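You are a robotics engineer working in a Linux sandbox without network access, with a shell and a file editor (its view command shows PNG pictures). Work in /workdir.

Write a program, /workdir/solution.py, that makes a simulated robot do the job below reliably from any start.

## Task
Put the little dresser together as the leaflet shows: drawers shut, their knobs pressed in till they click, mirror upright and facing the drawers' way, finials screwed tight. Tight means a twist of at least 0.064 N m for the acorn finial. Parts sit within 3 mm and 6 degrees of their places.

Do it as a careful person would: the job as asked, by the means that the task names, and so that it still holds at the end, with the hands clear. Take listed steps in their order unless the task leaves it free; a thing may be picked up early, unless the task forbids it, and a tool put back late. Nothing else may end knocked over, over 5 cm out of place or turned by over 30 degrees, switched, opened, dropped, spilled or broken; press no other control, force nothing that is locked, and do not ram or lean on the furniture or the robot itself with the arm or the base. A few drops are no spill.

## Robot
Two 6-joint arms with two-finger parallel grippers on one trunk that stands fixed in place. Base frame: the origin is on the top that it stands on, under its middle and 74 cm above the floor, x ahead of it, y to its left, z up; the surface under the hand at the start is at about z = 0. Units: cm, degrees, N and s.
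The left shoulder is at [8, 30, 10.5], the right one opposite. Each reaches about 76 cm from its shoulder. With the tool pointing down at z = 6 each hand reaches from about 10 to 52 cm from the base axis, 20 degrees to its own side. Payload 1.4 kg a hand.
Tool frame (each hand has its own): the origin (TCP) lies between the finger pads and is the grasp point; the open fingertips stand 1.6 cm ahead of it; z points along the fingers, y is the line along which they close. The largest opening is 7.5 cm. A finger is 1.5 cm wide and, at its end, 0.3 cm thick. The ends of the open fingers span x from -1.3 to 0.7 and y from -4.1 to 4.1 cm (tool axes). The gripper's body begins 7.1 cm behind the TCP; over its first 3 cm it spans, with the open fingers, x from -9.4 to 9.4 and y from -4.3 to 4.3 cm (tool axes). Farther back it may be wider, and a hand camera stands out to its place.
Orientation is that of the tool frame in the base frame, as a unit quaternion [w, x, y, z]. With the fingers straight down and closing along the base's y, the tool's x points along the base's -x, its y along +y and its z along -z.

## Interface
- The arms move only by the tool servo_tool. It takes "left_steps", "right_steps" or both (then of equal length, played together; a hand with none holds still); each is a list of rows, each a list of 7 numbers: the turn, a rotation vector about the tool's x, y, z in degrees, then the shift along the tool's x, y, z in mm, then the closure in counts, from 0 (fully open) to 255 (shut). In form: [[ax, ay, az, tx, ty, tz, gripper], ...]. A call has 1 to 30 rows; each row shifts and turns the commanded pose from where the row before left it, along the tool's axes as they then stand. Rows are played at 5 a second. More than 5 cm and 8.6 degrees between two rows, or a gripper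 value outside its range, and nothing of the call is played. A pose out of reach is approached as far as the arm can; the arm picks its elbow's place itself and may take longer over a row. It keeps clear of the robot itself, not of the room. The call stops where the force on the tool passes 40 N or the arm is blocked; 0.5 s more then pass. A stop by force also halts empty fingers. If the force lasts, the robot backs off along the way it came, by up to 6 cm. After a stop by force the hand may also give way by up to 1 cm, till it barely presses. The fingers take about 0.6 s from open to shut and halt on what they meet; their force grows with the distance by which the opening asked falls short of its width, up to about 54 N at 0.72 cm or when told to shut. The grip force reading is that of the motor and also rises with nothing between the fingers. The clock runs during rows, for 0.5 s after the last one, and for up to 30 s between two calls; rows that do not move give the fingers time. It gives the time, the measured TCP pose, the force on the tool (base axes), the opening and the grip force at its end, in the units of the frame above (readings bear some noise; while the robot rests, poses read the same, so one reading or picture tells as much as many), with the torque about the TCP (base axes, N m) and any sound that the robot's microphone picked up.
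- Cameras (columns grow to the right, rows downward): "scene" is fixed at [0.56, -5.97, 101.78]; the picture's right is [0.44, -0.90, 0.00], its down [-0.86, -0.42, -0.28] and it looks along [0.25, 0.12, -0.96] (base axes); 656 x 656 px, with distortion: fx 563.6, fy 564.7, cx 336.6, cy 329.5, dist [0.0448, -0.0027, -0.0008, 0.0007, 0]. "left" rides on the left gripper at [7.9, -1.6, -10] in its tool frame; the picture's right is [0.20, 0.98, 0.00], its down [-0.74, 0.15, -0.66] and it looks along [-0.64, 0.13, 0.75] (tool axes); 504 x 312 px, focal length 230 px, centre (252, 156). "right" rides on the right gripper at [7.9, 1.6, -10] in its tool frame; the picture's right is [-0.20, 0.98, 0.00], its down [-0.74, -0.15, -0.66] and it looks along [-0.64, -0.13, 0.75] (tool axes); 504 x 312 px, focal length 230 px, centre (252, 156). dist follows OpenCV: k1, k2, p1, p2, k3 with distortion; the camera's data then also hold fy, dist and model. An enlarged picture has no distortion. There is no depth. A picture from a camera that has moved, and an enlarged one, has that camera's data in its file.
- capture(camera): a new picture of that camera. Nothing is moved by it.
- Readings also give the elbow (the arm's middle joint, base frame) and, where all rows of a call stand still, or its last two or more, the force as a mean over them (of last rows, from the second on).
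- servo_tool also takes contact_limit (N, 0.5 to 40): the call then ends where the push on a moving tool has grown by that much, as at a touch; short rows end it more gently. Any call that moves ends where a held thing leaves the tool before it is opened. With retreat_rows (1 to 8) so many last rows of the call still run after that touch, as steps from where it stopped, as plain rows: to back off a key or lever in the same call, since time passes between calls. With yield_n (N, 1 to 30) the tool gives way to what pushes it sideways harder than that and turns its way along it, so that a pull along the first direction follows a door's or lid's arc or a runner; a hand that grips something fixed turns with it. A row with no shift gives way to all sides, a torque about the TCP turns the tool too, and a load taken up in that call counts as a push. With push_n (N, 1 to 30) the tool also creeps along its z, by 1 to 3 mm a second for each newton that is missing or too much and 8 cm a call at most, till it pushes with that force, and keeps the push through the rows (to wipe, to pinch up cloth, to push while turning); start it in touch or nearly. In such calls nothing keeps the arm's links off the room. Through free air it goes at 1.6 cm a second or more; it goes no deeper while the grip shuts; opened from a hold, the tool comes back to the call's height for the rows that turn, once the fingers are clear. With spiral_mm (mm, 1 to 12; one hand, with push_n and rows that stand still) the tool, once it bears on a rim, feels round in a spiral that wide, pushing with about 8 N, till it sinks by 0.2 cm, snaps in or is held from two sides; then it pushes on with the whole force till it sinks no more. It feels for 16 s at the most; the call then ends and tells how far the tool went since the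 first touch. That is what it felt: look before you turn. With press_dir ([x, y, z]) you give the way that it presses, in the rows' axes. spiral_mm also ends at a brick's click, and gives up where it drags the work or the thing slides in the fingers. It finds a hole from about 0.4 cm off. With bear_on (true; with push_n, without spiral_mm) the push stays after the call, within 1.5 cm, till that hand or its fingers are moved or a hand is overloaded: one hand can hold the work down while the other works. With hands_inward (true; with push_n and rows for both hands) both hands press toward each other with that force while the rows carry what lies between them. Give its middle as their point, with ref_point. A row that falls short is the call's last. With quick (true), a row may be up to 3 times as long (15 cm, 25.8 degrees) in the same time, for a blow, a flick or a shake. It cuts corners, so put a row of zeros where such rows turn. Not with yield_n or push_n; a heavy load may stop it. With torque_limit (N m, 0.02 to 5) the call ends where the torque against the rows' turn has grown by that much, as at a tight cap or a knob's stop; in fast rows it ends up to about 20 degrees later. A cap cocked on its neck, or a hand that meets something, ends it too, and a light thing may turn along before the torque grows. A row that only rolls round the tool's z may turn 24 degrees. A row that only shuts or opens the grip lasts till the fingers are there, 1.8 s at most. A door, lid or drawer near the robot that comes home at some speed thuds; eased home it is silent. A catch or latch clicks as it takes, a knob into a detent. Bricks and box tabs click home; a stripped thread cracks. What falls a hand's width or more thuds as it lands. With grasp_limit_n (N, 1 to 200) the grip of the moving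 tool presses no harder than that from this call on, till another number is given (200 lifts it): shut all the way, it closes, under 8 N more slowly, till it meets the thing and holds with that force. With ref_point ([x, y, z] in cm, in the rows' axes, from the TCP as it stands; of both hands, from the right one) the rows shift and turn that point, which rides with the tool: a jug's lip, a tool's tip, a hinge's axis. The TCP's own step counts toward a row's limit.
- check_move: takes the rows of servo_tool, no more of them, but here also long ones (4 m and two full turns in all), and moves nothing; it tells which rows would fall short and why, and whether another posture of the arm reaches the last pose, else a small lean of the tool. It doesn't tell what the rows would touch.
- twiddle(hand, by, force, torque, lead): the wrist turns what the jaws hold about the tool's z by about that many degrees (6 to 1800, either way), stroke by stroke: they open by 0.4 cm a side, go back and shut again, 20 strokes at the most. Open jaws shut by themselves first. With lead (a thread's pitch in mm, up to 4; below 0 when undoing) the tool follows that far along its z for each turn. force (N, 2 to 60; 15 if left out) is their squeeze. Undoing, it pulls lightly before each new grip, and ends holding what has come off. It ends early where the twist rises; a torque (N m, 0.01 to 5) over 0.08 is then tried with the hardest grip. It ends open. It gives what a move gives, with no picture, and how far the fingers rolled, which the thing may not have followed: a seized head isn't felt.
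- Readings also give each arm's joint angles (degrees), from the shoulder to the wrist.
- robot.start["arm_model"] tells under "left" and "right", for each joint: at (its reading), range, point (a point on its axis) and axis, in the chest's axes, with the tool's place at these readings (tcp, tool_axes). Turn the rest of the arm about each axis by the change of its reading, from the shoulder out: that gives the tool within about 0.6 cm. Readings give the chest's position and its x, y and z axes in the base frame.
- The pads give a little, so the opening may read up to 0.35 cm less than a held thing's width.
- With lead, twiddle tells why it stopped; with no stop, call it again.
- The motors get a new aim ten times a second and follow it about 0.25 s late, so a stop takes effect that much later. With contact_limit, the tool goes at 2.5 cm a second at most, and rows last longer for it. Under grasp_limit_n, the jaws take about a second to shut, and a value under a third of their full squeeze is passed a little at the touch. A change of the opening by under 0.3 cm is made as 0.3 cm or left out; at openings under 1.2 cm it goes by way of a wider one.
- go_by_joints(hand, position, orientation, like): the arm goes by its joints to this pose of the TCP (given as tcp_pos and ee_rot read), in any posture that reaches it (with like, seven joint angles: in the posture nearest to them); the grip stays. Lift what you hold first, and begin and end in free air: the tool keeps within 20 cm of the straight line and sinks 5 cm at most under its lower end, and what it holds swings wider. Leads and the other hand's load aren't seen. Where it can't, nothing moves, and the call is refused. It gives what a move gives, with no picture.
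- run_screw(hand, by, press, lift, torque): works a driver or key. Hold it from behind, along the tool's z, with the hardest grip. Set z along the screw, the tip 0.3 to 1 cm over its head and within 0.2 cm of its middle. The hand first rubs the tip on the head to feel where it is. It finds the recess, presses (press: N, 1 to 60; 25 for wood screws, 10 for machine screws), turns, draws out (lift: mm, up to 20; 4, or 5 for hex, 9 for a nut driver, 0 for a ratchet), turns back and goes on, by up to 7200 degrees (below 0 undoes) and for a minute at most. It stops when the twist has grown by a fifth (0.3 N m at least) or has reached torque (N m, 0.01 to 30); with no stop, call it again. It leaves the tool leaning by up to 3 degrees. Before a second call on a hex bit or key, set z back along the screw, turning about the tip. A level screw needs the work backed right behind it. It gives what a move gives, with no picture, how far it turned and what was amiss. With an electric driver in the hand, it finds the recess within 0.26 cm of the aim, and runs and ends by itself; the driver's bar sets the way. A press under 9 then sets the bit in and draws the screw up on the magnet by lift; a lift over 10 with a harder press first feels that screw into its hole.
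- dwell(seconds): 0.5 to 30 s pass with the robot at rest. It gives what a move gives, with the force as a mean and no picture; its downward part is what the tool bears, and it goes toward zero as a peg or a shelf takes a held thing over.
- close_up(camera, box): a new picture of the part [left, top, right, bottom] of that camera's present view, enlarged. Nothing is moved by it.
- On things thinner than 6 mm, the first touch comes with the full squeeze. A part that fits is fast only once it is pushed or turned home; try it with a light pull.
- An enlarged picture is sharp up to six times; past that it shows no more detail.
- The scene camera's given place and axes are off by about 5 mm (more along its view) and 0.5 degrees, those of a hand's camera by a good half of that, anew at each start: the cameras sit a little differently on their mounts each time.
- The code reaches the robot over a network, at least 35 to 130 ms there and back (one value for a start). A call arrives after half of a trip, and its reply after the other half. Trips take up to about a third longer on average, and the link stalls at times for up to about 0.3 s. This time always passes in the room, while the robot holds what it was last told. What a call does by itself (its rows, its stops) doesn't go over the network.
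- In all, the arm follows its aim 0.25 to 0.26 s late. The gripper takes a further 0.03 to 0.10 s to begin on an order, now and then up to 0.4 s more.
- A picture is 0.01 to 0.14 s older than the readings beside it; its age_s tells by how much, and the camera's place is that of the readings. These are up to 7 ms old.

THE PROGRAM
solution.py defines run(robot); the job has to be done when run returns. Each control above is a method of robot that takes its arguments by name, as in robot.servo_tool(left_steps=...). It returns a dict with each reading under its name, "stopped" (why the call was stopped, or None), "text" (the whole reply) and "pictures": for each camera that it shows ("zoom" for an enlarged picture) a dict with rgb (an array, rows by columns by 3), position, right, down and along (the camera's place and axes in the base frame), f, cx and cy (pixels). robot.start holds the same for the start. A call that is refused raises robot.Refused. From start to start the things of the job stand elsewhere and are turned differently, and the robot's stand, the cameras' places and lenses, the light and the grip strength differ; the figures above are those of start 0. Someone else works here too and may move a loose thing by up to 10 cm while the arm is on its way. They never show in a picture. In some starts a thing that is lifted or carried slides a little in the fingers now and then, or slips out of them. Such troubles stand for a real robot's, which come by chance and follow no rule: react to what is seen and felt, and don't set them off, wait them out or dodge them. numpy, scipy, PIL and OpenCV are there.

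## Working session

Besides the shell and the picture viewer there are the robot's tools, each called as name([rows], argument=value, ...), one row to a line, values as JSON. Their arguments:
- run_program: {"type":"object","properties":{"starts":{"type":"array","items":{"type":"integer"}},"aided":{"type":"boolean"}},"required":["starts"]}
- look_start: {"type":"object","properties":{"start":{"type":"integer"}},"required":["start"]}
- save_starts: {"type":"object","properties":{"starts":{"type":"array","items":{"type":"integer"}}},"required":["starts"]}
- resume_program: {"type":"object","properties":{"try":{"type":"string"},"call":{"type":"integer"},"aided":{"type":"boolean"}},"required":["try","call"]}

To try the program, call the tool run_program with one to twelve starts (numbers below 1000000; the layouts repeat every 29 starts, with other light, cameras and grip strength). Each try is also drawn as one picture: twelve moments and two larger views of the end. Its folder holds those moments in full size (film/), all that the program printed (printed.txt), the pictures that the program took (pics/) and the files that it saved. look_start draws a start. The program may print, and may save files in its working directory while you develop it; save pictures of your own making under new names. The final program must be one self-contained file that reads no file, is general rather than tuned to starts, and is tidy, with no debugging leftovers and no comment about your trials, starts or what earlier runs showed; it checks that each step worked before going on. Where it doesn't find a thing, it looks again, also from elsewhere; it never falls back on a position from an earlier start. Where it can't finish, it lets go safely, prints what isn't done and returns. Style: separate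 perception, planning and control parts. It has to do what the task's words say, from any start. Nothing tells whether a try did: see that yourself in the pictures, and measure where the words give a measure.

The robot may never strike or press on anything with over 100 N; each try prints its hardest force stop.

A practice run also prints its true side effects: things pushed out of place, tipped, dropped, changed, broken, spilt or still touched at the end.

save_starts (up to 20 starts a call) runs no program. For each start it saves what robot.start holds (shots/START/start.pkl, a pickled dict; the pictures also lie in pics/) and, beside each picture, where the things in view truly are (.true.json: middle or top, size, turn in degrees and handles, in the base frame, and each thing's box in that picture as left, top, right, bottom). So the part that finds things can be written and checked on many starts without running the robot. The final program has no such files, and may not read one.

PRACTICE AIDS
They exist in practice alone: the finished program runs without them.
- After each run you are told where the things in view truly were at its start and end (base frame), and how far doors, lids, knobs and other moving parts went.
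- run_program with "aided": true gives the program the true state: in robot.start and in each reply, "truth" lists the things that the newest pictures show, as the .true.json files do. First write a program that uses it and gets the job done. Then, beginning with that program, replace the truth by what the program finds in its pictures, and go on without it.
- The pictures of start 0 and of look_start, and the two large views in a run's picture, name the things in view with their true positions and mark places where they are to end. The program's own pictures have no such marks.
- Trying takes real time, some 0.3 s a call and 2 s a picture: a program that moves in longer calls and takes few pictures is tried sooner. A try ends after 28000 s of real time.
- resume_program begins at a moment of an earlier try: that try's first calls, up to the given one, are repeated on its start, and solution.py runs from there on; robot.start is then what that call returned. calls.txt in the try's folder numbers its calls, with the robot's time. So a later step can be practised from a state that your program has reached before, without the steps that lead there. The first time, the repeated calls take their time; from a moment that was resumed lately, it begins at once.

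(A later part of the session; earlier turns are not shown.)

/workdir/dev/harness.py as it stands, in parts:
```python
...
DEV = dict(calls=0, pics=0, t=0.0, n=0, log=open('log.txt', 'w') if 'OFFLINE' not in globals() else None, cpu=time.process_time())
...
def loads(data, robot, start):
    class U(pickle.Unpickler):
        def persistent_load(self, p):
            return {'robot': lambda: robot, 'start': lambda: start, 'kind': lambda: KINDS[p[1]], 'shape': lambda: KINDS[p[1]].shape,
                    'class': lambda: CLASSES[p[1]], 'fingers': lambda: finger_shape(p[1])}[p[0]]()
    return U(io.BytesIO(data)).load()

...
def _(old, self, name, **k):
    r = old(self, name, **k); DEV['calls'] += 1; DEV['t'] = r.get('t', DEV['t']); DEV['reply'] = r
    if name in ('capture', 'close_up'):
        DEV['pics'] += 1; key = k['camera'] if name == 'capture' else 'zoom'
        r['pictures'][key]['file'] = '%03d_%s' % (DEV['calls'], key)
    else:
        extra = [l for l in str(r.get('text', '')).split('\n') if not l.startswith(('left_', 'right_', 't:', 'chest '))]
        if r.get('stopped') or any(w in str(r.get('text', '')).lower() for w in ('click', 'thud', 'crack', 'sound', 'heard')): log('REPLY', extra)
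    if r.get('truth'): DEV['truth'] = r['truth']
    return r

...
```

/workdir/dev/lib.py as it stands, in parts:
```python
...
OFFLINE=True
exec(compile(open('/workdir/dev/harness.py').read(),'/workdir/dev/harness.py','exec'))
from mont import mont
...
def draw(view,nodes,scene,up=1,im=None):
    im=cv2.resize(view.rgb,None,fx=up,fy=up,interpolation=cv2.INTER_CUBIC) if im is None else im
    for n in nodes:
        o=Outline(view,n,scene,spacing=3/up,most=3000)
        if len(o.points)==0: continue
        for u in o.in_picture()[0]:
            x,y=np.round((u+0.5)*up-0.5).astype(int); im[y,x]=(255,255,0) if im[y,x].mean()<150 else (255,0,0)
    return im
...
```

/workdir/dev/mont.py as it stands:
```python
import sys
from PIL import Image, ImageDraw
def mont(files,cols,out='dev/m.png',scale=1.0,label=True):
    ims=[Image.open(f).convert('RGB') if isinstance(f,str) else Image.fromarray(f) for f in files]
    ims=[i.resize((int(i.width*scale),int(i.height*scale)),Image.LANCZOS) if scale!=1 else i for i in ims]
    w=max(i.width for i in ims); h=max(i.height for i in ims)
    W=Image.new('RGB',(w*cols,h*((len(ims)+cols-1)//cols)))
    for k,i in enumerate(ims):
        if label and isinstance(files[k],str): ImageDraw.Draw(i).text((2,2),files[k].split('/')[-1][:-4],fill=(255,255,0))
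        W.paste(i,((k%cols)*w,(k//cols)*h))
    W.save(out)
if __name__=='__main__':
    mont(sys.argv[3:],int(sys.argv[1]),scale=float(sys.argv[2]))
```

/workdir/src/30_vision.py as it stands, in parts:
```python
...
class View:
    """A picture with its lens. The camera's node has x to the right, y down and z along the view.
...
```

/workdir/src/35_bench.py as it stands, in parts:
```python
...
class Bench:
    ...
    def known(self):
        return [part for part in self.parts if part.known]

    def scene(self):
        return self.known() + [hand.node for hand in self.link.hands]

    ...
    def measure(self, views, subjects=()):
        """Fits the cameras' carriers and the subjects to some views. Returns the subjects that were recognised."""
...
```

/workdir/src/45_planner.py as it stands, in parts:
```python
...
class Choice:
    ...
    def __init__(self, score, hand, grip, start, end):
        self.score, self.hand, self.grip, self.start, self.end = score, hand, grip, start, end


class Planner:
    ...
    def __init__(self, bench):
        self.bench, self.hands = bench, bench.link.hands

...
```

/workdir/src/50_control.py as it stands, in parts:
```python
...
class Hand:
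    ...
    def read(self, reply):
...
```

```bash
cd /workdir && cut -c1-220 runs/012_start0/log.txt | head -110
```

```text
[0 0s] == survey
[0 0s]   measure 1 drawer ev 0.00/0 mv 0.00/0.0 ABSENT drawer ev 0.88/210 mv 0.09/0.1 rail ev 0.00/0 mv 0.00/0.0 ABSENT post ev 0.00/0 mv 0.00/0.0 ABSENT post ev 0.00/0 mv 0.00/0.0 ABSENT mirror ev 0.00/0 mv 0.00/0.0 ABS
[0 0s]   measure 1 drawer ev 0.00/0 mv 0.00/0.0 ABSENT drawer ev 0.00/0 mv 0.00/0.0 ABSENT rail ev 0.00/0 mv 0.00/0.0 ABSENT post ev 0.00/0 mv 0.00/0.0 ABSENT post ev 0.00/0 mv 0.00/0.0 ABSENT mirror ev 0.80/285 mv 0.07/
[0 0s] == chest
[0 0s] take chest left z [-0.  0. -1.] x [-0.  1.  0.] depth 1.05 score 10.70
[1 10s]   gap left 4.359999999999999 None -> 4.4 0.0
[2 15s]  travel left to [28.37 12.95 13.17] q [-44.   8.   4. -12.  -0. -46.] left [-0.   -0.67 -0.06  0.1  -0.05  0.06] cpu 0.0
[3 15s]   measure 1 chest ev 0.58/196 mv 0.16/0.2 hands 0.17/0.6 0.00/0.0 cpu 0.1
[4 17s]   glide left want [ 0.24 -0.58  3.31 -3.75 -0.14 -0.53] left [-0.06 -0.08  0.01  0.06  0.17  0.08] err [-0.01  0.04  0.04]
[5 17s]   measure 1 chest ev 0.50/254 mv 0.03/0.1 hands 0.10/0.2 0.00/0.0 cpu 0.1
[6 18s]   glide left want [ 0.21  0.34  3.76 -3.92  0.05  0.07] left [ 0.12  0.33  0.17 -0.15 -0.05  0.09] err [ 0.    0.05 -0.23]
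[7 20s]   glide left want [ 0.12  0.33  0.17 -0.15 -0.05  0.09] left [ 0.12  0.33 -0.32  0.35 -0.15 -0.41] err [ 0.04  0.02 -0.01]
[8 21s]   gap left 0 45 -> 3.0 43.6
[9 23s]   glide left want [  7.42  11.72 -14.72   3.23  -0.23  -8.1 ] left [ 0.08  0.87 -0.88 -0.62  0.56  0.5 ] err [ 0.6  -0.21 -0.12]
[11 25s]   gap left 4.6 None -> 4.7 0.1
[12 27s]   glide left want [ 0.04 -0.01 -4.53  4.54  0.   -0.04] left [ 0.03 -0.1  -0.42  0.13 -0.   -0.04] err [ 0.1  -0.05  0.22]
[13 27s]   measure 1 chest ev 0.53/188 mv 0.18/0.2 hands 0.21/0.4 0.00/0.0 cpu 0.1
[13 27s] == drawer0
[13 27s] take drawer left z [-0.03  0.   -1.  ] x [-0.  1.  0.] depth 0.7 score 3.69
[14 28s]   gap left 2.9 None -> 3.1 0.0
[15 32s]  travel left to [16.33 24.7   8.45] q [-42. -28.  45. -16.  -1. -48.] left [-0.36  1.01 -0.15  0.08 -0.02  0.52] cpu 0.1
[16 32s]   measure 1 drawer ev 0.76/320 mv 0.16/0.4 hands 0.61/1.0 0.00/0.0 cpu 0.1
[17 34s]   glide left want [ 0.55  3.08  3.47 -5.12 -0.85 -0.69] left [ 0.35 -0.62  0.04  0.08 -0.22 -0.38] err [0.01 0.02 0.08]
[18 34s]   measure 1 drawer ev 0.74/320 mv 0.09/0.0 hands 0.23/0.3 0.00/0.0 cpu 0.1
[19 36s]   glide left want [ 0.8   0.99  4.4  -5.56 -0.27 -0.64] left [ 0.33 -0.07 -0.04  0.06  0.08 -0.29] err [0.07 0.07 0.03]
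[20 38s]   gap left 0 30 -> 1.45 29.3
[21 40s]   glide left want [ 0.   -1.43 -6.63  8.06 -0.    0.  ] left [-0.07 -0.33  0.33 -0.4  -0.17  0.04] err [-0.02 -0.07 -0.1 ]
[23 64s]  travel left to [14.68 -0.76  5.95] q [-76.  21.   5. -26.  -0. -15.] left [-0.12  0.68 -0.57  0.51  0.14 -0.43] cpu 13.0
[24 69s]  travel right to [36.   -5.71 25.14] q [ 19.  15. -18. -13.  39. -65.] left [ 0.05 -0.56 -0.12  0.05  0.69  0.22] cpu 0.3
[28 69s]   measure 4 drawer ev 0.71/1105 mv 0.58/0.4 chest ev 0.61/806 mv 0.06/0.2 hands 0.60/1.0 0.09/0.7 cpu 0.5
[28 69s]  check drawer in -2.29 aside [-0.25  0.   -0.15] turn [-0.3 -0.2  0.4]
[29 72s]   glide left want [ 2.69  1.53 -2.33  0.95  0.31 -3.11] left [ 0.12  0.19  0.1  -0.11  0.28  0.34] err [ 0.11  0.07 -0.14]
[30 73s]   glide left want [ 0.12  0.19  0.1  -0.11  0.28  0.34] left [ 0.02 -0.11  0.    0.09  0.29 -0.36] err [0.11 0.06 0.07]
[31 74s]   glide left want [ 0.02 -0.11  0.    0.09  0.29 -0.36] left [ 0.22 -0.01  0.   -0.11 -0.13 -0.06] err [ 0.1  -0.02 -0.01]
[32 76s]   glide left want [ 0.22 -0.01  0.   -0.11 -0.13 -0.06] left [ 0.02 -0.11  0.    0.09  0.35 -0.06] err [0.1  0.06 0.07]
[34 76s]   measure 2 drawer ev 0.74/597 mv 0.06/0.1 chest ev 0.60/435 mv 0.03/0.0 hands 0.06/0.1 0.06/0.1 cpu 0.2
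[34 76s]  check drawer in -0.46 aside [ 0.04 -0.   -0.14] turn [-0.3 -0.1  0.1]
[35 77s]   glide left want [ 0.04 -0.11 -0.05  0.12  0.28 -0.12] left [ 0.14 -0.    0.05 -0.27  0.08  0.08] err [ 0.11 -0.05 -0.04]
[36 78s]   glide left want [ 0.14 -0.    0.05 -0.27  0.08  0.08] left [ 0.04 -0.1   0.05 -0.07  0.08 -0.32] err [0.07 0.   0.03]
[37 80s]   glide left want [ 0.04 -0.1   0.05 -0.07  0.08 -0.32] left [ 0.04 -0.1   0.05 -0.07  0.08  0.08] err [0.04 0.   0.03]
[38 81s]   glide left want [ 0.04 -0.1   0.05 -0.07  0.08  0.08] left [ 0.24 -0.    0.05  0.12 -0.12 -0.43] err [ 0.11  0.11 -0.01]
[40 81s]   measure 2 drawer ev 0.73/555 mv 0.13/0.4 chest ev 0.60/430 mv 0.04/0.1 hands 0.13/0.3 0.03/0.0 cpu 0.2
[40 81s]  check drawer in -0.37 aside [-0.02 -0.   -0.13] turn [-0.2  0.   0.4]
[41 83s]   glide left want [-0.09 -0.22  0.07  0.08  0.19 -0.33] left [ 0.33 -0.22 -0.02 -0.13  0.09  0.28] err [ 0.2  -0.01  0.11]
[42 84s]   glide left want [ 0.33 -0.22 -0.02 -0.13  0.09  0.28] left [-0.05 -0.22 -0.02  0.07  0.08 -0.31] err [0.02 0.   0.13]
[43 85s]   glide left want [-0.05 -0.22 -0.02  0.07  0.08 -0.31] left [ 0.26 -0.22 -0.02 -0.33  0.08 -0.11] err [ 0.22 -0.11  0.1 ]
[44 86s]   glide left want [ 0.26 -0.22 -0.02 -0.33  0.08 -0.11] left [-0.03 -0.22 -0.02  0.07  0.08  0.19] err [-0.01  0.    0.13]
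[46 86s]   measure 2 drawer ev 0.74/601 mv 0.11/0.2 chest ev 0.61/444 mv 0.01/0.0 hands 0.11/0.1 0.06/0.2 cpu 0.2
[46 86s]  check drawer in -0.46 aside [ 0.06 -0.   -0.08] turn [ 0.1  0.1 -0.2]
[47 88s]   glide left want [ 0.27 -0.11 -0.1   0.12 -0.13 -0.04] left [ 0.16 -0.11  0.21 -0.18  0.35 -0.13] err [ 0.19  0.08 -0.02]
[48 89s]   glide left want [ 0.16 -0.11  0.21 -0.18  0.35 -0.13] left [ 0.16 -0.11 -0.08  0.12  0.15  0.08] err [0.12 0.04 0.1 ]
[49 90s]   glide left want [ 0.16 -0.11 -0.08  0.12  0.15  0.08] left [ 0.05 -0.11  0.13 -0.18  0.15 -0.6 ] err [0.12 0.   0.  ]
[50 92s]   glide left want [ 0.05 -0.11  0.13 -0.18  0.15 -0.6 ] left [ 0.25 -0.11  0.13  0.12  0.05  0.02] err [0.12 0.15 0.02]
[52 92s]   measure 2 drawer ev 0.75/601 mv 0.09/0.3 chest ev 0.61/440 mv 0.04/0.1 hands 0.09/0.2 0.02/0.1 cpu 0.3
[52 92s]  check drawer in -0.41 aside [ 0.14 -0.   -0.07] turn [-0.2 -0.2 -0. ]
[53 95s]   glide left want [ 1.75  0.64 -0.96  0.46  0.24 -1.71] left [ 0.66  0.44 -0.45 -0.02  0.42 -0.56] err [ 0.57 -0.03 -0.07]
[55 95s]   measure 2 drawer ev 0.71/514 mv 0.22/0.6 chest ev 0.65/423 mv 0.06/0.0 hands 0.18/0.1 0.02/0.0 cpu 0.3
[55 95s]  check drawer in 0.13 aside [ 0.11 -0.   -0.24] turn [-0.9 -0.2 -0.3]
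[56 96s]   glide left want [-1.12 -0.49  0.52 -0.08  0.94  1.43] left [ 0.34 -0.35  0.23  0.09  0.43 -0.66] err [0.32 0.21 0.12]
[57 98s]   glide left want [ 0.34 -0.35  0.23  0.09  0.43 -0.66] left [ 0.03 -0.36  0.14 -0.23  0.12  0.16] err [ 0.05 -0.04  0.12]
[58 99s]   glide left want [ 0.03 -0.36  0.14 -0.23  0.12  0.16] left [ 0.13 -0.35  0.04  0.05  0.02 -0.24] err [0.09 0.04 0.18]
[59 100s]   glide left want [ 0.13 -0.35  0.04  0.05  0.02 -0.24] left [ 0.03 -0.35  0.15 -0.05  0.12 -0.14] err [0.05 0.04 0.13]
[61 100s]   measure 2 drawer ev 0.71/532 mv 0.05/0.3 chest ev 0.65/433 mv 0.09/0.2 hands 0.06/0.1 0.04/0.1 cpu 0.2
[61 100s]  check drawer in -0.38 aside [ 0.05 -0.   -0.2 ] turn [-0.3  0.4  0.4]
[62 102s]   glide left want [-0.04 -0.81  0.73 -0.43  0.2  -0.36] left [ 0.17 -0.69  0.07  0.03  0.09 -0.15] err [0.13 0.03 0.34]
[63 103s]   glide left want [ 0.17 -0.69  0.07  0.03  0.09 -0.15] left [-0.03 -0.69 -0.21  0.03  0.09  0.05] err [ 0.05 -0.15  0.44]
[64 104s]   glide left want [-0.03 -0.69 -0.21  0.03  0.09  0.05] left [ 0.07 -0.69  0.2   0.03 -0.22 -0.05] err [-0.04  0.05  0.29]
[65 105s]   glide left want [ 0.07 -0.69  0.2   0.03 -0.22 -0.05] left [ 0.07 -0.69  0.1   0.03  0.26 -0.05] err [0.11 0.04 0.34]
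[67 105s]   measure 2 drawer ev 0.73/556 mv 0.16/0.8 chest ev 0.66/441 mv 0.03/0.2 hands 0.14/0.2 0.02/0.1 cpu 0.3
[67 105s]  check drawer in -0.35 aside [-0.02 -0.   -0.28] turn [0.3 0.4 0.1]
[68 107s]   glide left want [ 0.16 -0.45 -0.18  0.34 -0.36 -0.29] left [-0.03 -0.46  0.32 -0.21 -0.07 -0.1 ] err [-0.04  0.02  0.11]
[69 108s]   glide left want [-0.03 -0.46  0.32 -0.21 -0.07 -0.1 ] left [ 0.18 -0.45  0.12 -0.03 -0.17  0.09] err [0.04 0.03 0.19]
[70 110s]   glide left want [ 0.18 -0.45  0.12 -0.03 -0.17  0.09] left [-0.   -0.45 -0.18 -0.03  0.23 -0.01] err [ 0.1  -0.12  0.3 ]
[71 111s]   glide left want [-0.   -0.45 -0.18 -0.03  0.23 -0.01] left [ 0.1  -0.45  0.12 -0.03  0.03  0.09] err [0.05 0.03 0.19]
[73 111s]   measure 2 drawer ev 0.74/601 mv 0.10/0.3 chest ev 0.67/434 mv 0.06/0.1 hands 0.11/0.2 0.01/0.0 cpu 0.2
[73 111s]  check drawer in -0.43 aside [ 0.08 -0.   -0.27] turn [-0.3  0.2 -0.1]
[74 112s]   glide left want [ 0.03 -0.44  0.08  0.08  0.27  0.06] left [ 0.03 -0.44 -0.01 -0.15  0.16  0.06] err [ 0.08 -0.08  0.23]
[75 114s]   glide left want [ 0.03 -0.44 -0.01 -0.15  0.16  0.06] left [ 0.03 -0.44  0.1   0.12 -0.06  0.06] err [-0.02  0.06  0.21]
[76 115s]   glide left want [ 0.03 -0.44  0.1   0.12 -0.06  0.06] left [ 0.03 -0.44 -0.09 -0.1   0.03  0.06] err [ 0.05 -0.12  0.26]
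[77 116s]   glide left want [ 0.03 -0.44 -0.09 -0.1   0.03  0.06] left [ 0.03 -0.44  0.22  0.18  0.13 -0.04] err [0.01 0.16 0.17]
[79 116s]   measure 2 drawer ev 0.73/558 mv 0.04/0.1 chest ev 0.71/436 mv 0.03/0.1 hands 0.05/0.1 0.01/0.0 cpu 0.2
[79 116s]  check drawer in -0.35 aside [ 0.13 -0.   -0.18] turn [-0.1  0.1 -0.1]
[80 119s]   glide left want [ 1.73  0.31 -0.83  0.37  0.09 -1.63] left [ 0.56 -0.06 -0.11 -0.46  0.37 -0.55] err [ 0.52 -0.11  0.05]
[82 119s]   measure 2 drawer ev 0.72/514 mv 0.18/0.5 chest ev 0.69/427 mv 0.03/0.0 hands 0.17/0.3 0.01/0.0 cpu 0.2
[82 119s]  check drawer in 0.16 aside [ 0.08 -0.   -0.12] turn [-0.5 -0.  -0.2]
[83 121s]   glide left want [-0.96 -0.58  0.75 -0.33  0.49  1.14] left [ 0.2  -0.34  0.03  0.   -0.02  0.03] err [0.1  0.02 0.17]
[84 122s]   glide left want [ 0.2  -0.34  0.03  0.   -0.02  0.03] left [-0.21 -0.44  0.03 -0.22  0.07  0.04] err [-0.07 -0.14  0.2 ]
[85 123s]   glide left want [-0.21 -0.44  0.03 -0.22  0.07  0.04] left [ 0.18 -0.43  0.03 -0.04  0.07  0.04] err [0.12 0.   0.22]
[86 124s]   glide left want [ 0.18 -0.43  0.03 -0.04  0.07  0.04] left [-0.13 -0.43  0.03 -0.14 -0.03  0.04] err [-0.06 -0.1   0.21]
[88 124s]   measure 2 drawer ev 0.73/539 mv 0.07/0.1 chest ev 0.65/428 mv 0.03/0.0 hands 0.06/0.1 0.02/0.1 cpu 0.2
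[88 124s]  check drawer in -0.25 aside [-0.12 -0.   -0.3 ] turn [-0.2  0.6  0.2]
[89 126s]   glide left want [-0.23 -0.61  0.16 -0.17  0.05  0.05] left [ 0.07 -0.49 -0.35  0.27  0.15  0.05] err [ 0.11 -0.08  0.41]
[90 127s]   glide left want [ 0.07 -0.49 -0.35  0.27  0.15  0.05] left [-0.23 -0.5   0.24 -0.27 -0.07  0.05] err [-0.14 -0.08  0.16]
[91 129s]   glide left want [-0.23 -0.5   0.24 -0.27 -0.07  0.05] left [ 0.07 -0.49 -0.27  0.19  0.21  0.05] err [ 0.12 -0.06  0.37]
[92 130s]   glide left want [ 0.07 -0.49 -0.27  0.19  0.21  0.05] left [-0.23 -0.5  -0.07 -0.01 -0.    0.05] err [-0.1  -0.12  0.29]
[94 130s]   measure 2 drawer ev 0.74/560 mv 0.14/0.2 chest ev 0.64/432 mv 0.01/0.0 hands 0.11/0.2 0.01/0.0 cpu 0.2
[94 130s]  check drawer in -0.24 aside [-0.07 -0.   -0.44] turn [-0.2  0.4  0.2]
[95 132s]   glide left want [-0.24 -0.6  -0.16  0.32  0.07  0.06] left [ 0.06 -0.6   0.25 -0.14 -0.03  0.06] err [0.02 0.02 0.22]
[96 133s]   glide left want [ 0.06 -0.6   0.25 -0.14 -0.03  0.06] left [ 0.06 -0.6   0.15  0.12  0.06  0.06] err [0.03 0.09 0.28]
[97 134s]   glide left want [ 0.06 -0.6   0.15  0.12  0.06  0.06] left [-0.03 -0.6  -0.45 -0.21  0.05  0.06] err [ 0.09 -0.36  0.46]
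[98 135s]   glide left want [-0.03 -0.6  -0.45 -0.21  0.05  0.06] left [-0.03 -0.6   0.05  0.16  0.06  0.06] err [-0.02  0.04  0.31]
[100 135s]   measure 2 drawer ev 0.72/557 mv 0.19/0.4 chest ev 0.68/434 mv 0.09/0.1 hands 0.13/0.2 0.01/0.0 cpu 0.2
[100 135s]  check drawer in -0.22 aside [-0.07 -0.   -0.17] turn [0.2 0.4 0.1]
[101 137s]   glide left want [-0.1  -0.37 -0.01  0.07 -0.26  0.01] left [ 0.13 -0.37 -0.01  0.06  0.02  0.01] err [0.08 0.01 0.2 ]
[102 138s]   glide left want [ 0.13 -0.37 -0.01  0.06  0.02  0.01] left [-0.24 -0.37 -0.01 -0.03 -0.09  0.01] err [-0.14 -0.1   0.19]
[103 139s]   glide left want [-0.24 -0.37 -0.01 -0.03 -0.09  0.01] left [ 0.08 -0.25 -0.01  0.07  0.1   0.01] err [0.07 0.02 0.14]
[104 141s]   glide left want [ 0.08 -0.25 -0.01  0.07  0.1   0.01] left [-0.2  -0.25 -0.01  0.07 -0.11  0.01] err [-0.14 -0.04  0.14]
[106 141s]   measure 2 drawer ev 0.73/558 mv 0.14/0.6 chest ev 0.70/434 mv 0.02/0.0 hands 0.11/0.2 0.01/0.0 cpu 0.3
[106 141s]  check drawer in -0.35 aside [ 0.01 -0.   -0.27] turn [-0.5  0.2 -0.1]
[107 143s]   glide left want [ 1.51  0.4  -1.04  0.35  0.41 -1.42] left [ 0.41  0.04 -0.03 -0.35  0.5  -0.25] err [ 0.43 -0.03 -0.03]
```

View /workdir/runs/012_start0/film.png

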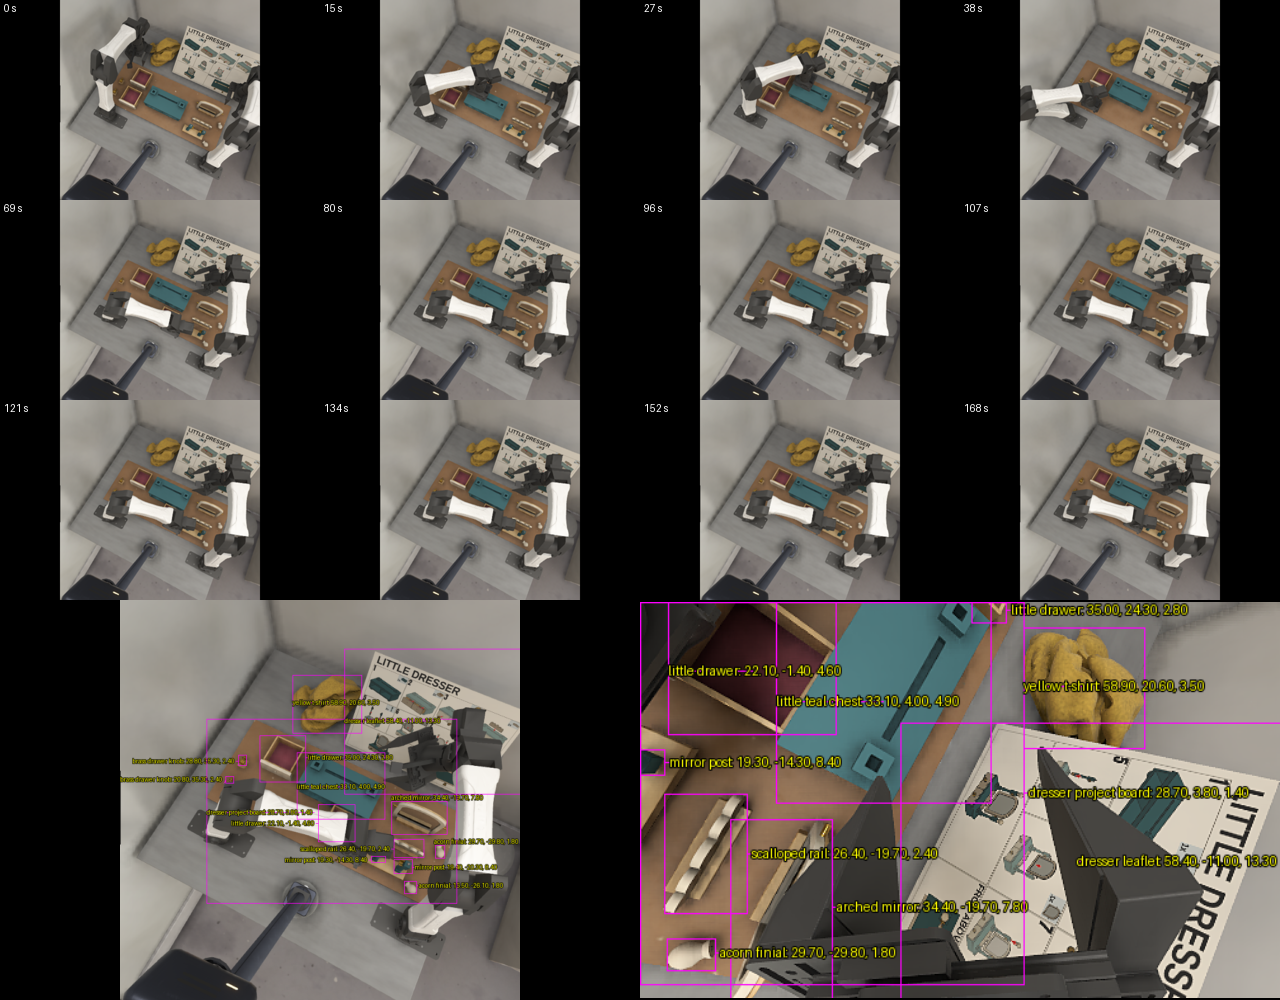

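```bash
cd /workdir && cat >> dev/lib.py <<'E'
from PIL import Image
def load_measure(run,call):
    run=run if '/' in run else '/workdir/runs/'+run
    job,views,subjects=loads(open(f'{run}/m{call:04d}.pkl','rb').read(),None,None); DEV['job']=job
    for v in views:
        m=dict(v.meta); m['rgb']=np.array(Image.open(f"{run}/pics/{m['file']}.png").convert('RGB')); size=v.size
        View.__init__(v,m,v.camera,v.screens); v.meta=m
    return job,views,subjects
E
cat > dev/ov.py <<'E'
from lib import *
# ov.py RUN CALL[,CALL..] [up] [cols] [raw]
DEV['verbose']=True
ims=[]; up=float(sys.argv[3]) if len(sys.argv)>3 else 1
for c in sys.argv[2].split(','):
    job,views,subs=load_measure(sys.argv[1],int(c)); B=job.bench
    B.measure(views,subs)
    for v in views:
        im=cv2.resize(v.rgb,None,fx=up,fy=up,interpolation=cv2.INTER_CUBIC)
        if 'raw' not in sys.argv: im=draw(v,B.known(),B.scene(),up,im)
        cv2.putText(im,v.meta['file'],(3,12),0,0.45,(0,255,255)); ims.append(im)
mont(ims,int(sys.argv[4]) if len(sys.argv)>4 else 2,'/workdir/dev/m.png')
E
cd dev; sed -i 's/spacing=3\/up/spacing=6\/up/' lib.py; python3 ov.py 012_start0 28,55 1.45 2
```

```text
Traceback (most recent call last):
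  File "/workdir/dev/ov.py", line 6, in <module>
    job,views,subs=load_measure(sys.argv[1],int(c)); B=job.bench
                   ~~~~~~~~~~~~^^^^^^^^^^^^^^^^^^^^
  File "/workdir/dev/lib.py", line 44, in load_measure
    m=dict(v.meta); m['rgb']=np.array(Image.open(f"{run}/pics/{m['file']}.png").convert('RGB')); size=v.size
                                      ~~~~~~~~~~^^^^^^^^^^^^^^^^^^^^^^^^^^^^^^^
FileNotFoundError: [Errno 2] No such file or directory: '/workdir/runs/012_start0/pics/025_left.png'
```

View /workdir/dev/m.png

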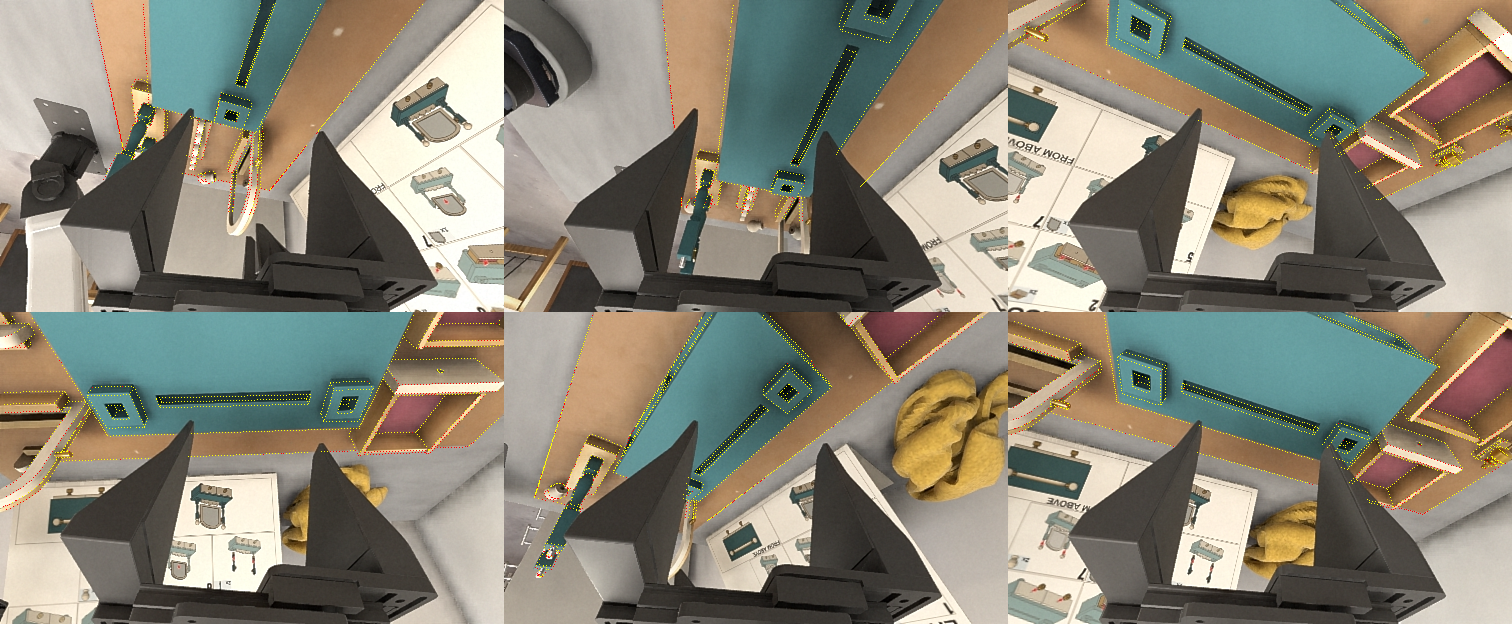

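```bash
cd /workdir && ls runs/012_start0/pics | grep png | tr '\n' ' '; sed -n 1,30p runs/012_start0/calls.txt | tr '\n' ';'
```

```text
000_left.png 000_right.png 000_scene.png 005_left.png 007_zoom.png 017_left.png 021_left.png 023_zoom.png 033_left.png 034_right.png 035_zoom.png 036_zoom.png 042_zoom.png 043_zoom.png 049_zoom.png 050_zoom.png 056_zoom.png 057_zoom.png 063_zoom.png 064_zoom.png 066_zoom.png 067_zoom.png 073_zoom.png 074_zoom.png 080_zoom.png 081_zoom.png 087_zoom.png 088_zoom.png 094_zoom.png 095_zoom.png 097_zoom.png 098_zoom.png 104_zoom.png 105_zoom.png 111_zoom.png 112_zoom.png 118_zoom.png 119_zoom.png 124_zoom.png 125_zoom.png 128_zoom.png 129_zoom.png 134_zoom.png 135_zoom.png 141_zoom.png 142_zoom.png 147_zoom.png 148_zoom.png 154_zoom.png 155_zoom.png 157_zoom.png 158_zoom.png 1 9.7 s servo_tool;2 14.8 s servo_tool;3 14.9 s capture;4 16.6 s servo_tool;5 16.7 s close_up;6 18.4 s servo_tool;7 19.6 s servo_tool;8 21.0 s servo_tool;9 23.1 s servo_tool;10 24.1 s servo_tool;11 25.3 s servo_tool;12 26.7 s servo_tool;13 26.8 s capture;14 28.2 s servo_tool;15 32.1 s servo_tool;16 32.2 s capture;17 34.2 s servo_tool;18 34.3 s close_up;19 36.2 s servo_tool;20 38.0 s servo_tool;21 40.0 s servo_tool;22 59.8 s servo_tool;23 64.0 s servo_tool;24 69.3 s servo_tool;25 69.4 s capture;26 69.5 s capture;27 69.6 s close_up;28 69.7 s close_up;29 71.9 s servo_tool;30 73.1 s servo_tool;
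```

```bash
cd /workdir && python3 - <<'E'
p='dev/harness.py'; t=open(p).read()
t=t.replace("""        r['pictures'][key]['file'] = '%03d_%s' % (DEV['calls'], key)
""","""        r['pictures'][key]['file'] = '%03d_%s' % (DEV['calls'], key)
        cv2.imwrite('p%s.png' % r['pictures'][key]['file'], np.ascontiguousarray(r['pictures'][key]['rgb'][..., ::-1]), [cv2.IMWRITE_PNG_COMPRESSION, 1])
""")
open(p,'w').write(t)
p='dev/lib.py'; t=open(p).read()
t=t.replace('''Image.open(f"{run}/pics/{m['file']}.png")''','''Image.open(f"{run}/pics/{m['file']}.png" if m['file'].startswith('000') else f"{run}/p{m['file']}.png")''')
open(p,'w').write(t)
import glob,shutil,os
for run in ('012_start0','012_start7'):
    fs=[f for f in sorted(glob.glob(f'runs/{run}/pics/*.png')) if '/000_' not in f]
    cs=[l.split() for l in open(f'runs/{run}/calls.txt') if 'capture' in l or 'close_up' in l]
    for f,c in zip(fs,cs): shutil.copy(f,f'runs/{run}/p{int(c[0]):03d}_'+f.split('_')[-1])
E
cd dev; python3 ov.py 012_start0 28,55 1.45 2
```

```text
[0 0s]   measure 4 drawer ev 0.71/1105 mv 0.58/0.4 chest ev 0.61/806 mv 0.06/0.2 hands 0.60/1.0 0.09/0.7 cpu 0.9
[0 0s]   measure 2 drawer ev 0.71/514 mv 0.22/0.6 chest ev 0.65/423 mv 0.06/0.0 hands 0.18/0.1 0.02/0.0 cpu 0.4
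```

View /workdir/dev/m.png

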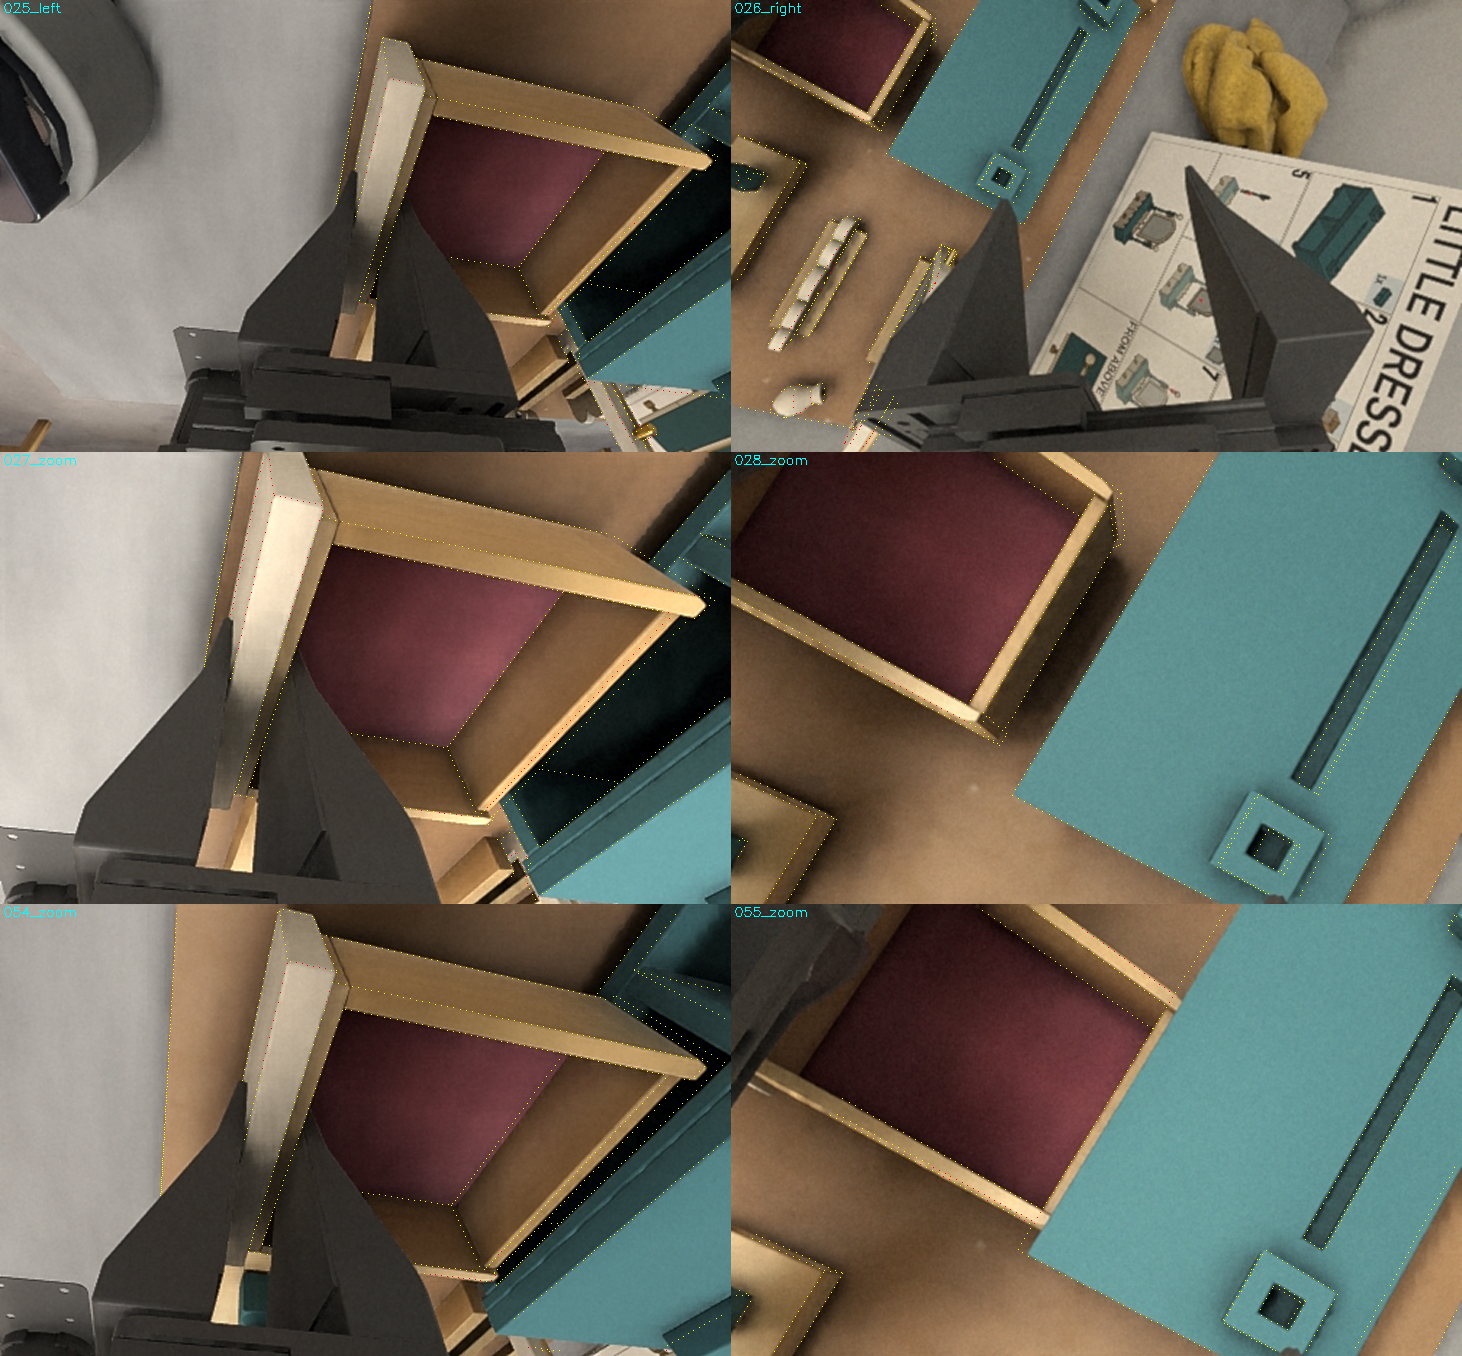

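```bash
cd /workdir/dev && cat e2.py | head -40; python3 - <<'E'
import pickle,numpy as np
np.set_printoptions(precision=2,suppress=True,linewidth=200)
d=pickle.load(open('j0.pkl','rb')); print(type(d),len(d)); print(d[0] if isinstance(d,list) else d.keys())
E
```

```text
import pickle
V=np.array([1,1,1,-1,1,1])
def run(robot):
    side='left'; k=Kinematics(robot.start['arm_model'][side],np.array(robot.start['chest position']))
    def quat(q): return Rotation.from_quat(q[1:]+q[:1]).as_matrix()
    S=dict(c=pose(robot.start[side+'_tcp_pos'],quat(robot.start[side+'_ee_rot']))); LOG=[]
    def play(qs,tag='',g=0,**kw):
        rows=[]
        for T in k.forward(np.array(qs)):
            cm,dg=distance(S['c'],T); n=int(max(cm/4.8,dg/8.4))+1; A=S['c']
            for i in range(n):
                U=blend(A,T,(i+1)/n); d=difference(S['c'],U); rows.append([*np.degrees(d[3:]),*d[:3]*10,g]); S['c']=U
        for i in range(0,len(rows),30): r=robot.servo_tool(left_steps=[[float(x) for x in a] for a in rows[i:i+30]],**kw)
        q=k.solve(pose(r['left_tcp_pos'],quat(r['left_ee_rot'])))
        LOG.append(dict(cmd=qs[-1],q=q,r={a:b for a,b in r.items() if a!='pictures'},tag=tag)); return q
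    def go(q,hold=1,tag='',step=3.5,g=0):
        q0=k.solve(S['c']); n=int(np.abs(q-q0).max()/step)+1
        return play(list(np.linspace(q0,q,n+1)[1:])+[q]*hold,tag,g)
    go(k.solve(tool_at((36,24,16),-10,8)))
    q0=k.solve(tool_at((25,6,15),-35,10)); go(q0-3*V); go(q0)
    # all joints together, small ramps
    for a in np.r_[np.arange(0.1,2.55,0.1),np.arange(2.4,-1.55,-0.1)]: go(q0+a*V,tag='ramp',hold=0)
    # repeatability of an approach
    for amp,n in ((3,3),(3,8),(4,2)):
        for a in np.arange(0,1,0.1):
            go(q0+a*V-amp*V,tag='back'); play(list(np.linspace(q0+a*V-amp*V,q0+a*V,n+1)[1:])+[q0+a*V],tag=f'app{amp}_{n}')
    # dither
    for a in np.arange(0,1,0.1):
        play([q0+a*V+s*np.array([.5,1,1,-1,1,1]) for s in (2,-2,1.7,-1.5,1.3,-1.1,0.9,-0.7,0.4,0,0)],tag='dither')
    # pulses
    for A in (1.0,1.3,1.6,2.0):
        q=go(q0-3*V); q=go(q0,tag='p0')
        for i in range(6): q=play([q+A*np.array([.5,1,1,-1,1,1]),q,q],tag=f'pulse{A}')
        for i in range(6): q=play([q-A*np.array([.5,1,1,-1,1,1]),q,q],tag=f'pulse-{A}')
    # sag over postures
    rng=np.random.default_rng(0)
    for i in range(25):
        q=k.solve(tool_at((rng.uniform(20,38),rng.uniform(-2,25),rng.uniform(20,28)),rng.uniform(-80,0),rng.uniform(20,70)))
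        if k.slack(q)>5:
            go(q-3*V); go(q,tag='up'); go(q+3*V); go(q,tag='down')
<class 'list'> 121
('', array([-50.59,   9.67,  -0.23, -17.16,   2.14,  15.44]), array([-50.5,  10.8,  -1. , -16.1,   1.4,  15. ]), array([-50.37,   9.49,  -0.37, -16.2 ,   2.08,  18.21]), array([ 0.11, -0.28, -1.81, -1.42,  0.  , -0.04]), np.float64(0.4933969173911631))
```

```bash
cd /workdir && ls runs/010_start0 runs/009_start0 | head -20; python3 - <<'E'
import pickle,numpy as np,glob
np.set_printoptions(precision=2,suppress=True,linewidth=200)
f=glob.glob('runs/010_start0/*.pkl')[0]; L=pickle.load(open(f,'rb'))
r=[e for e in L if e['tag']=='ramp']; i0=L.index(r[0]) if False else [i for i,e in enumerate(L) if e['tag']=='ramp'][0]
q0=L[i0-1]['q']; c0=L[i0-1]['cmd']
J=[0,1,3,4,5,6]
a0=np.array(L[i0-1]['r']['left_joint angles'])[J]
for e in r: print('%5.1f'%(e['cmd']-c0)[0],' '.join('%5.1f'%x for x in np.array(e['r']['left_joint angles'])[J]-a0))
E
```

```text
runs/009_start0:
calls.txt
film
film.png
pics
printed.txt
solution.py

runs/010_start0:
calls.txt
film
film.png
log.pkl
pics
printed.txt
solution.pyTraceback (most recent call last):
  File "<stdin>", line 4, in <module>
TypeError: list indices must be integers or slices, not str
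```

```bash
cd /workdir && python3 - <<'E'
import pickle,numpy as np,glob
np.set_printoptions(precision=2,suppress=True,linewidth=200)
f=glob.glob('runs/010_start0/*.pkl')[0]; L=pickle.load(open(f,'rb'))[0]
if isinstance(L,dict): L=pickle.load(open(f,'rb'))
r=[e for e in L if e['tag']=='ramp']; i0=[i for i,e in enumerate(L) if e['tag']=='ramp'][0]
c0=L[i0-1]['cmd']
J=[0,1,3,4,5,6]
a0=np.array(L[i0-1]['r']['left_joint angles'])[J]
for e in r: print('%4.1f:'%(e['cmd']-c0)[0],' '.join('%2.0f'%(10*abs(x)) for x in np.array(e['r']['left_joint angles'])[J]-a0),end=' | ')
E
```

```text
 0.1:  0  3  0  1  5  4 |  0.2:  1  3  3  4  5  4 |  0.3:  1  5  3  5  6  6 |  0.4:  3  5  3  5  6  6 |  0.5:  3  6  3  6  6  6 |  0.6:  6  8  3  6  6  8 |  0.7:  6  9  3  6 11  9 |  0.8:  6  9  7  8 12  9 |  0.9:  9  9  8 11 12 10 |  1.0:  9  9  9 12 12 11 |  1.1:  9 11  9 12 13 12 |  1.2: 11 11 10 13 13 13 |  1.3: 13 13 12 15 13 13 |  1.4: 13 16 13 15 14 15 |  1.5: 13 17 13 15 18 18 |  1.6: 14 17 13 17 19 18 |  1.7: 16 18 13 18 19 18 |  1.8: 16 18 15 19 19 20 |  1.9: 19 19 18 21 19 20 |  2.0: 19 19 20 23 24 22 |  2.1: 19 19 20 23 24 24 |  2.2: 22 20 20 24 24 24 |  2.3: 24 21 23 26 24 24 |  2.4: 24 22 23 28 25 24 |  2.5: 25 28 23 27 26 26 |  2.4: 26 28 23 27 26 26 |  2.3: 26 28 24 27 26 26 |  2.2: 25 28 24 27 26 26 |  2.1: 25 28 24 27 26 26 |  2.0: 24 28 24 27 26 26 |  1.9: 23 28 24 27 26 26 |  1.8: 23 28 24 27 26 26 |  1.7: 23 28 23 27 26 26 |  1.6: 23 28 23 27 25 25 |  1.5: 23 28 23 27 25 25 |  1.4: 23 28 23 27 25 25 |  1.3: 22 28 23 27 24 25 |  1.2: 19 27 23 27 24 25 |  1.1: 19 27 23 27 24 25 |  1.0: 17 27 23 27 24 25 |  0.9: 16 27 23 27 24 25 |  0.8: 14 27 22 27 24 24 |  0.7: 13 27 22 26 24 24 |  0.6: 13 27 22 23 23 21 |  0.5: 11 27 20 23 23 21 |  0.4: 11 26 20 21 22 21 |  0.3:  9 26 19 20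 22 20 |  0.2:  9 26 18 20 19 18 |  0.1:  8 24 18 20 19 18 |  0.0:  6 24 16 19 19 18 | -0.1:  6 24 13 16 17 16 | -0.2:  4 23 10 14 17 16 | -0.3:  3 20 10 14 15 14 | -0.4:  3 20 10 14 14 13 | -0.5:  2 20 10 14 13 12 | -0.6:  2 20  9 12 12 11 | -0.7:  2 18  8 11 10  9 | -0.8:  0 15  8 11 10  9 | -0.9:  1 15  7  9  9  8 | -1.0:  6 11  6  8  9  7 | -1.1:  6 11  6  8  9  7 | -1.2:  6 11  4  5  7  5 | -1.3:  7 11  1  3  7  4 | -1.4:  7  6  1  3  4  3 | -1.5:  8  6  0  3  4  2 | 
```

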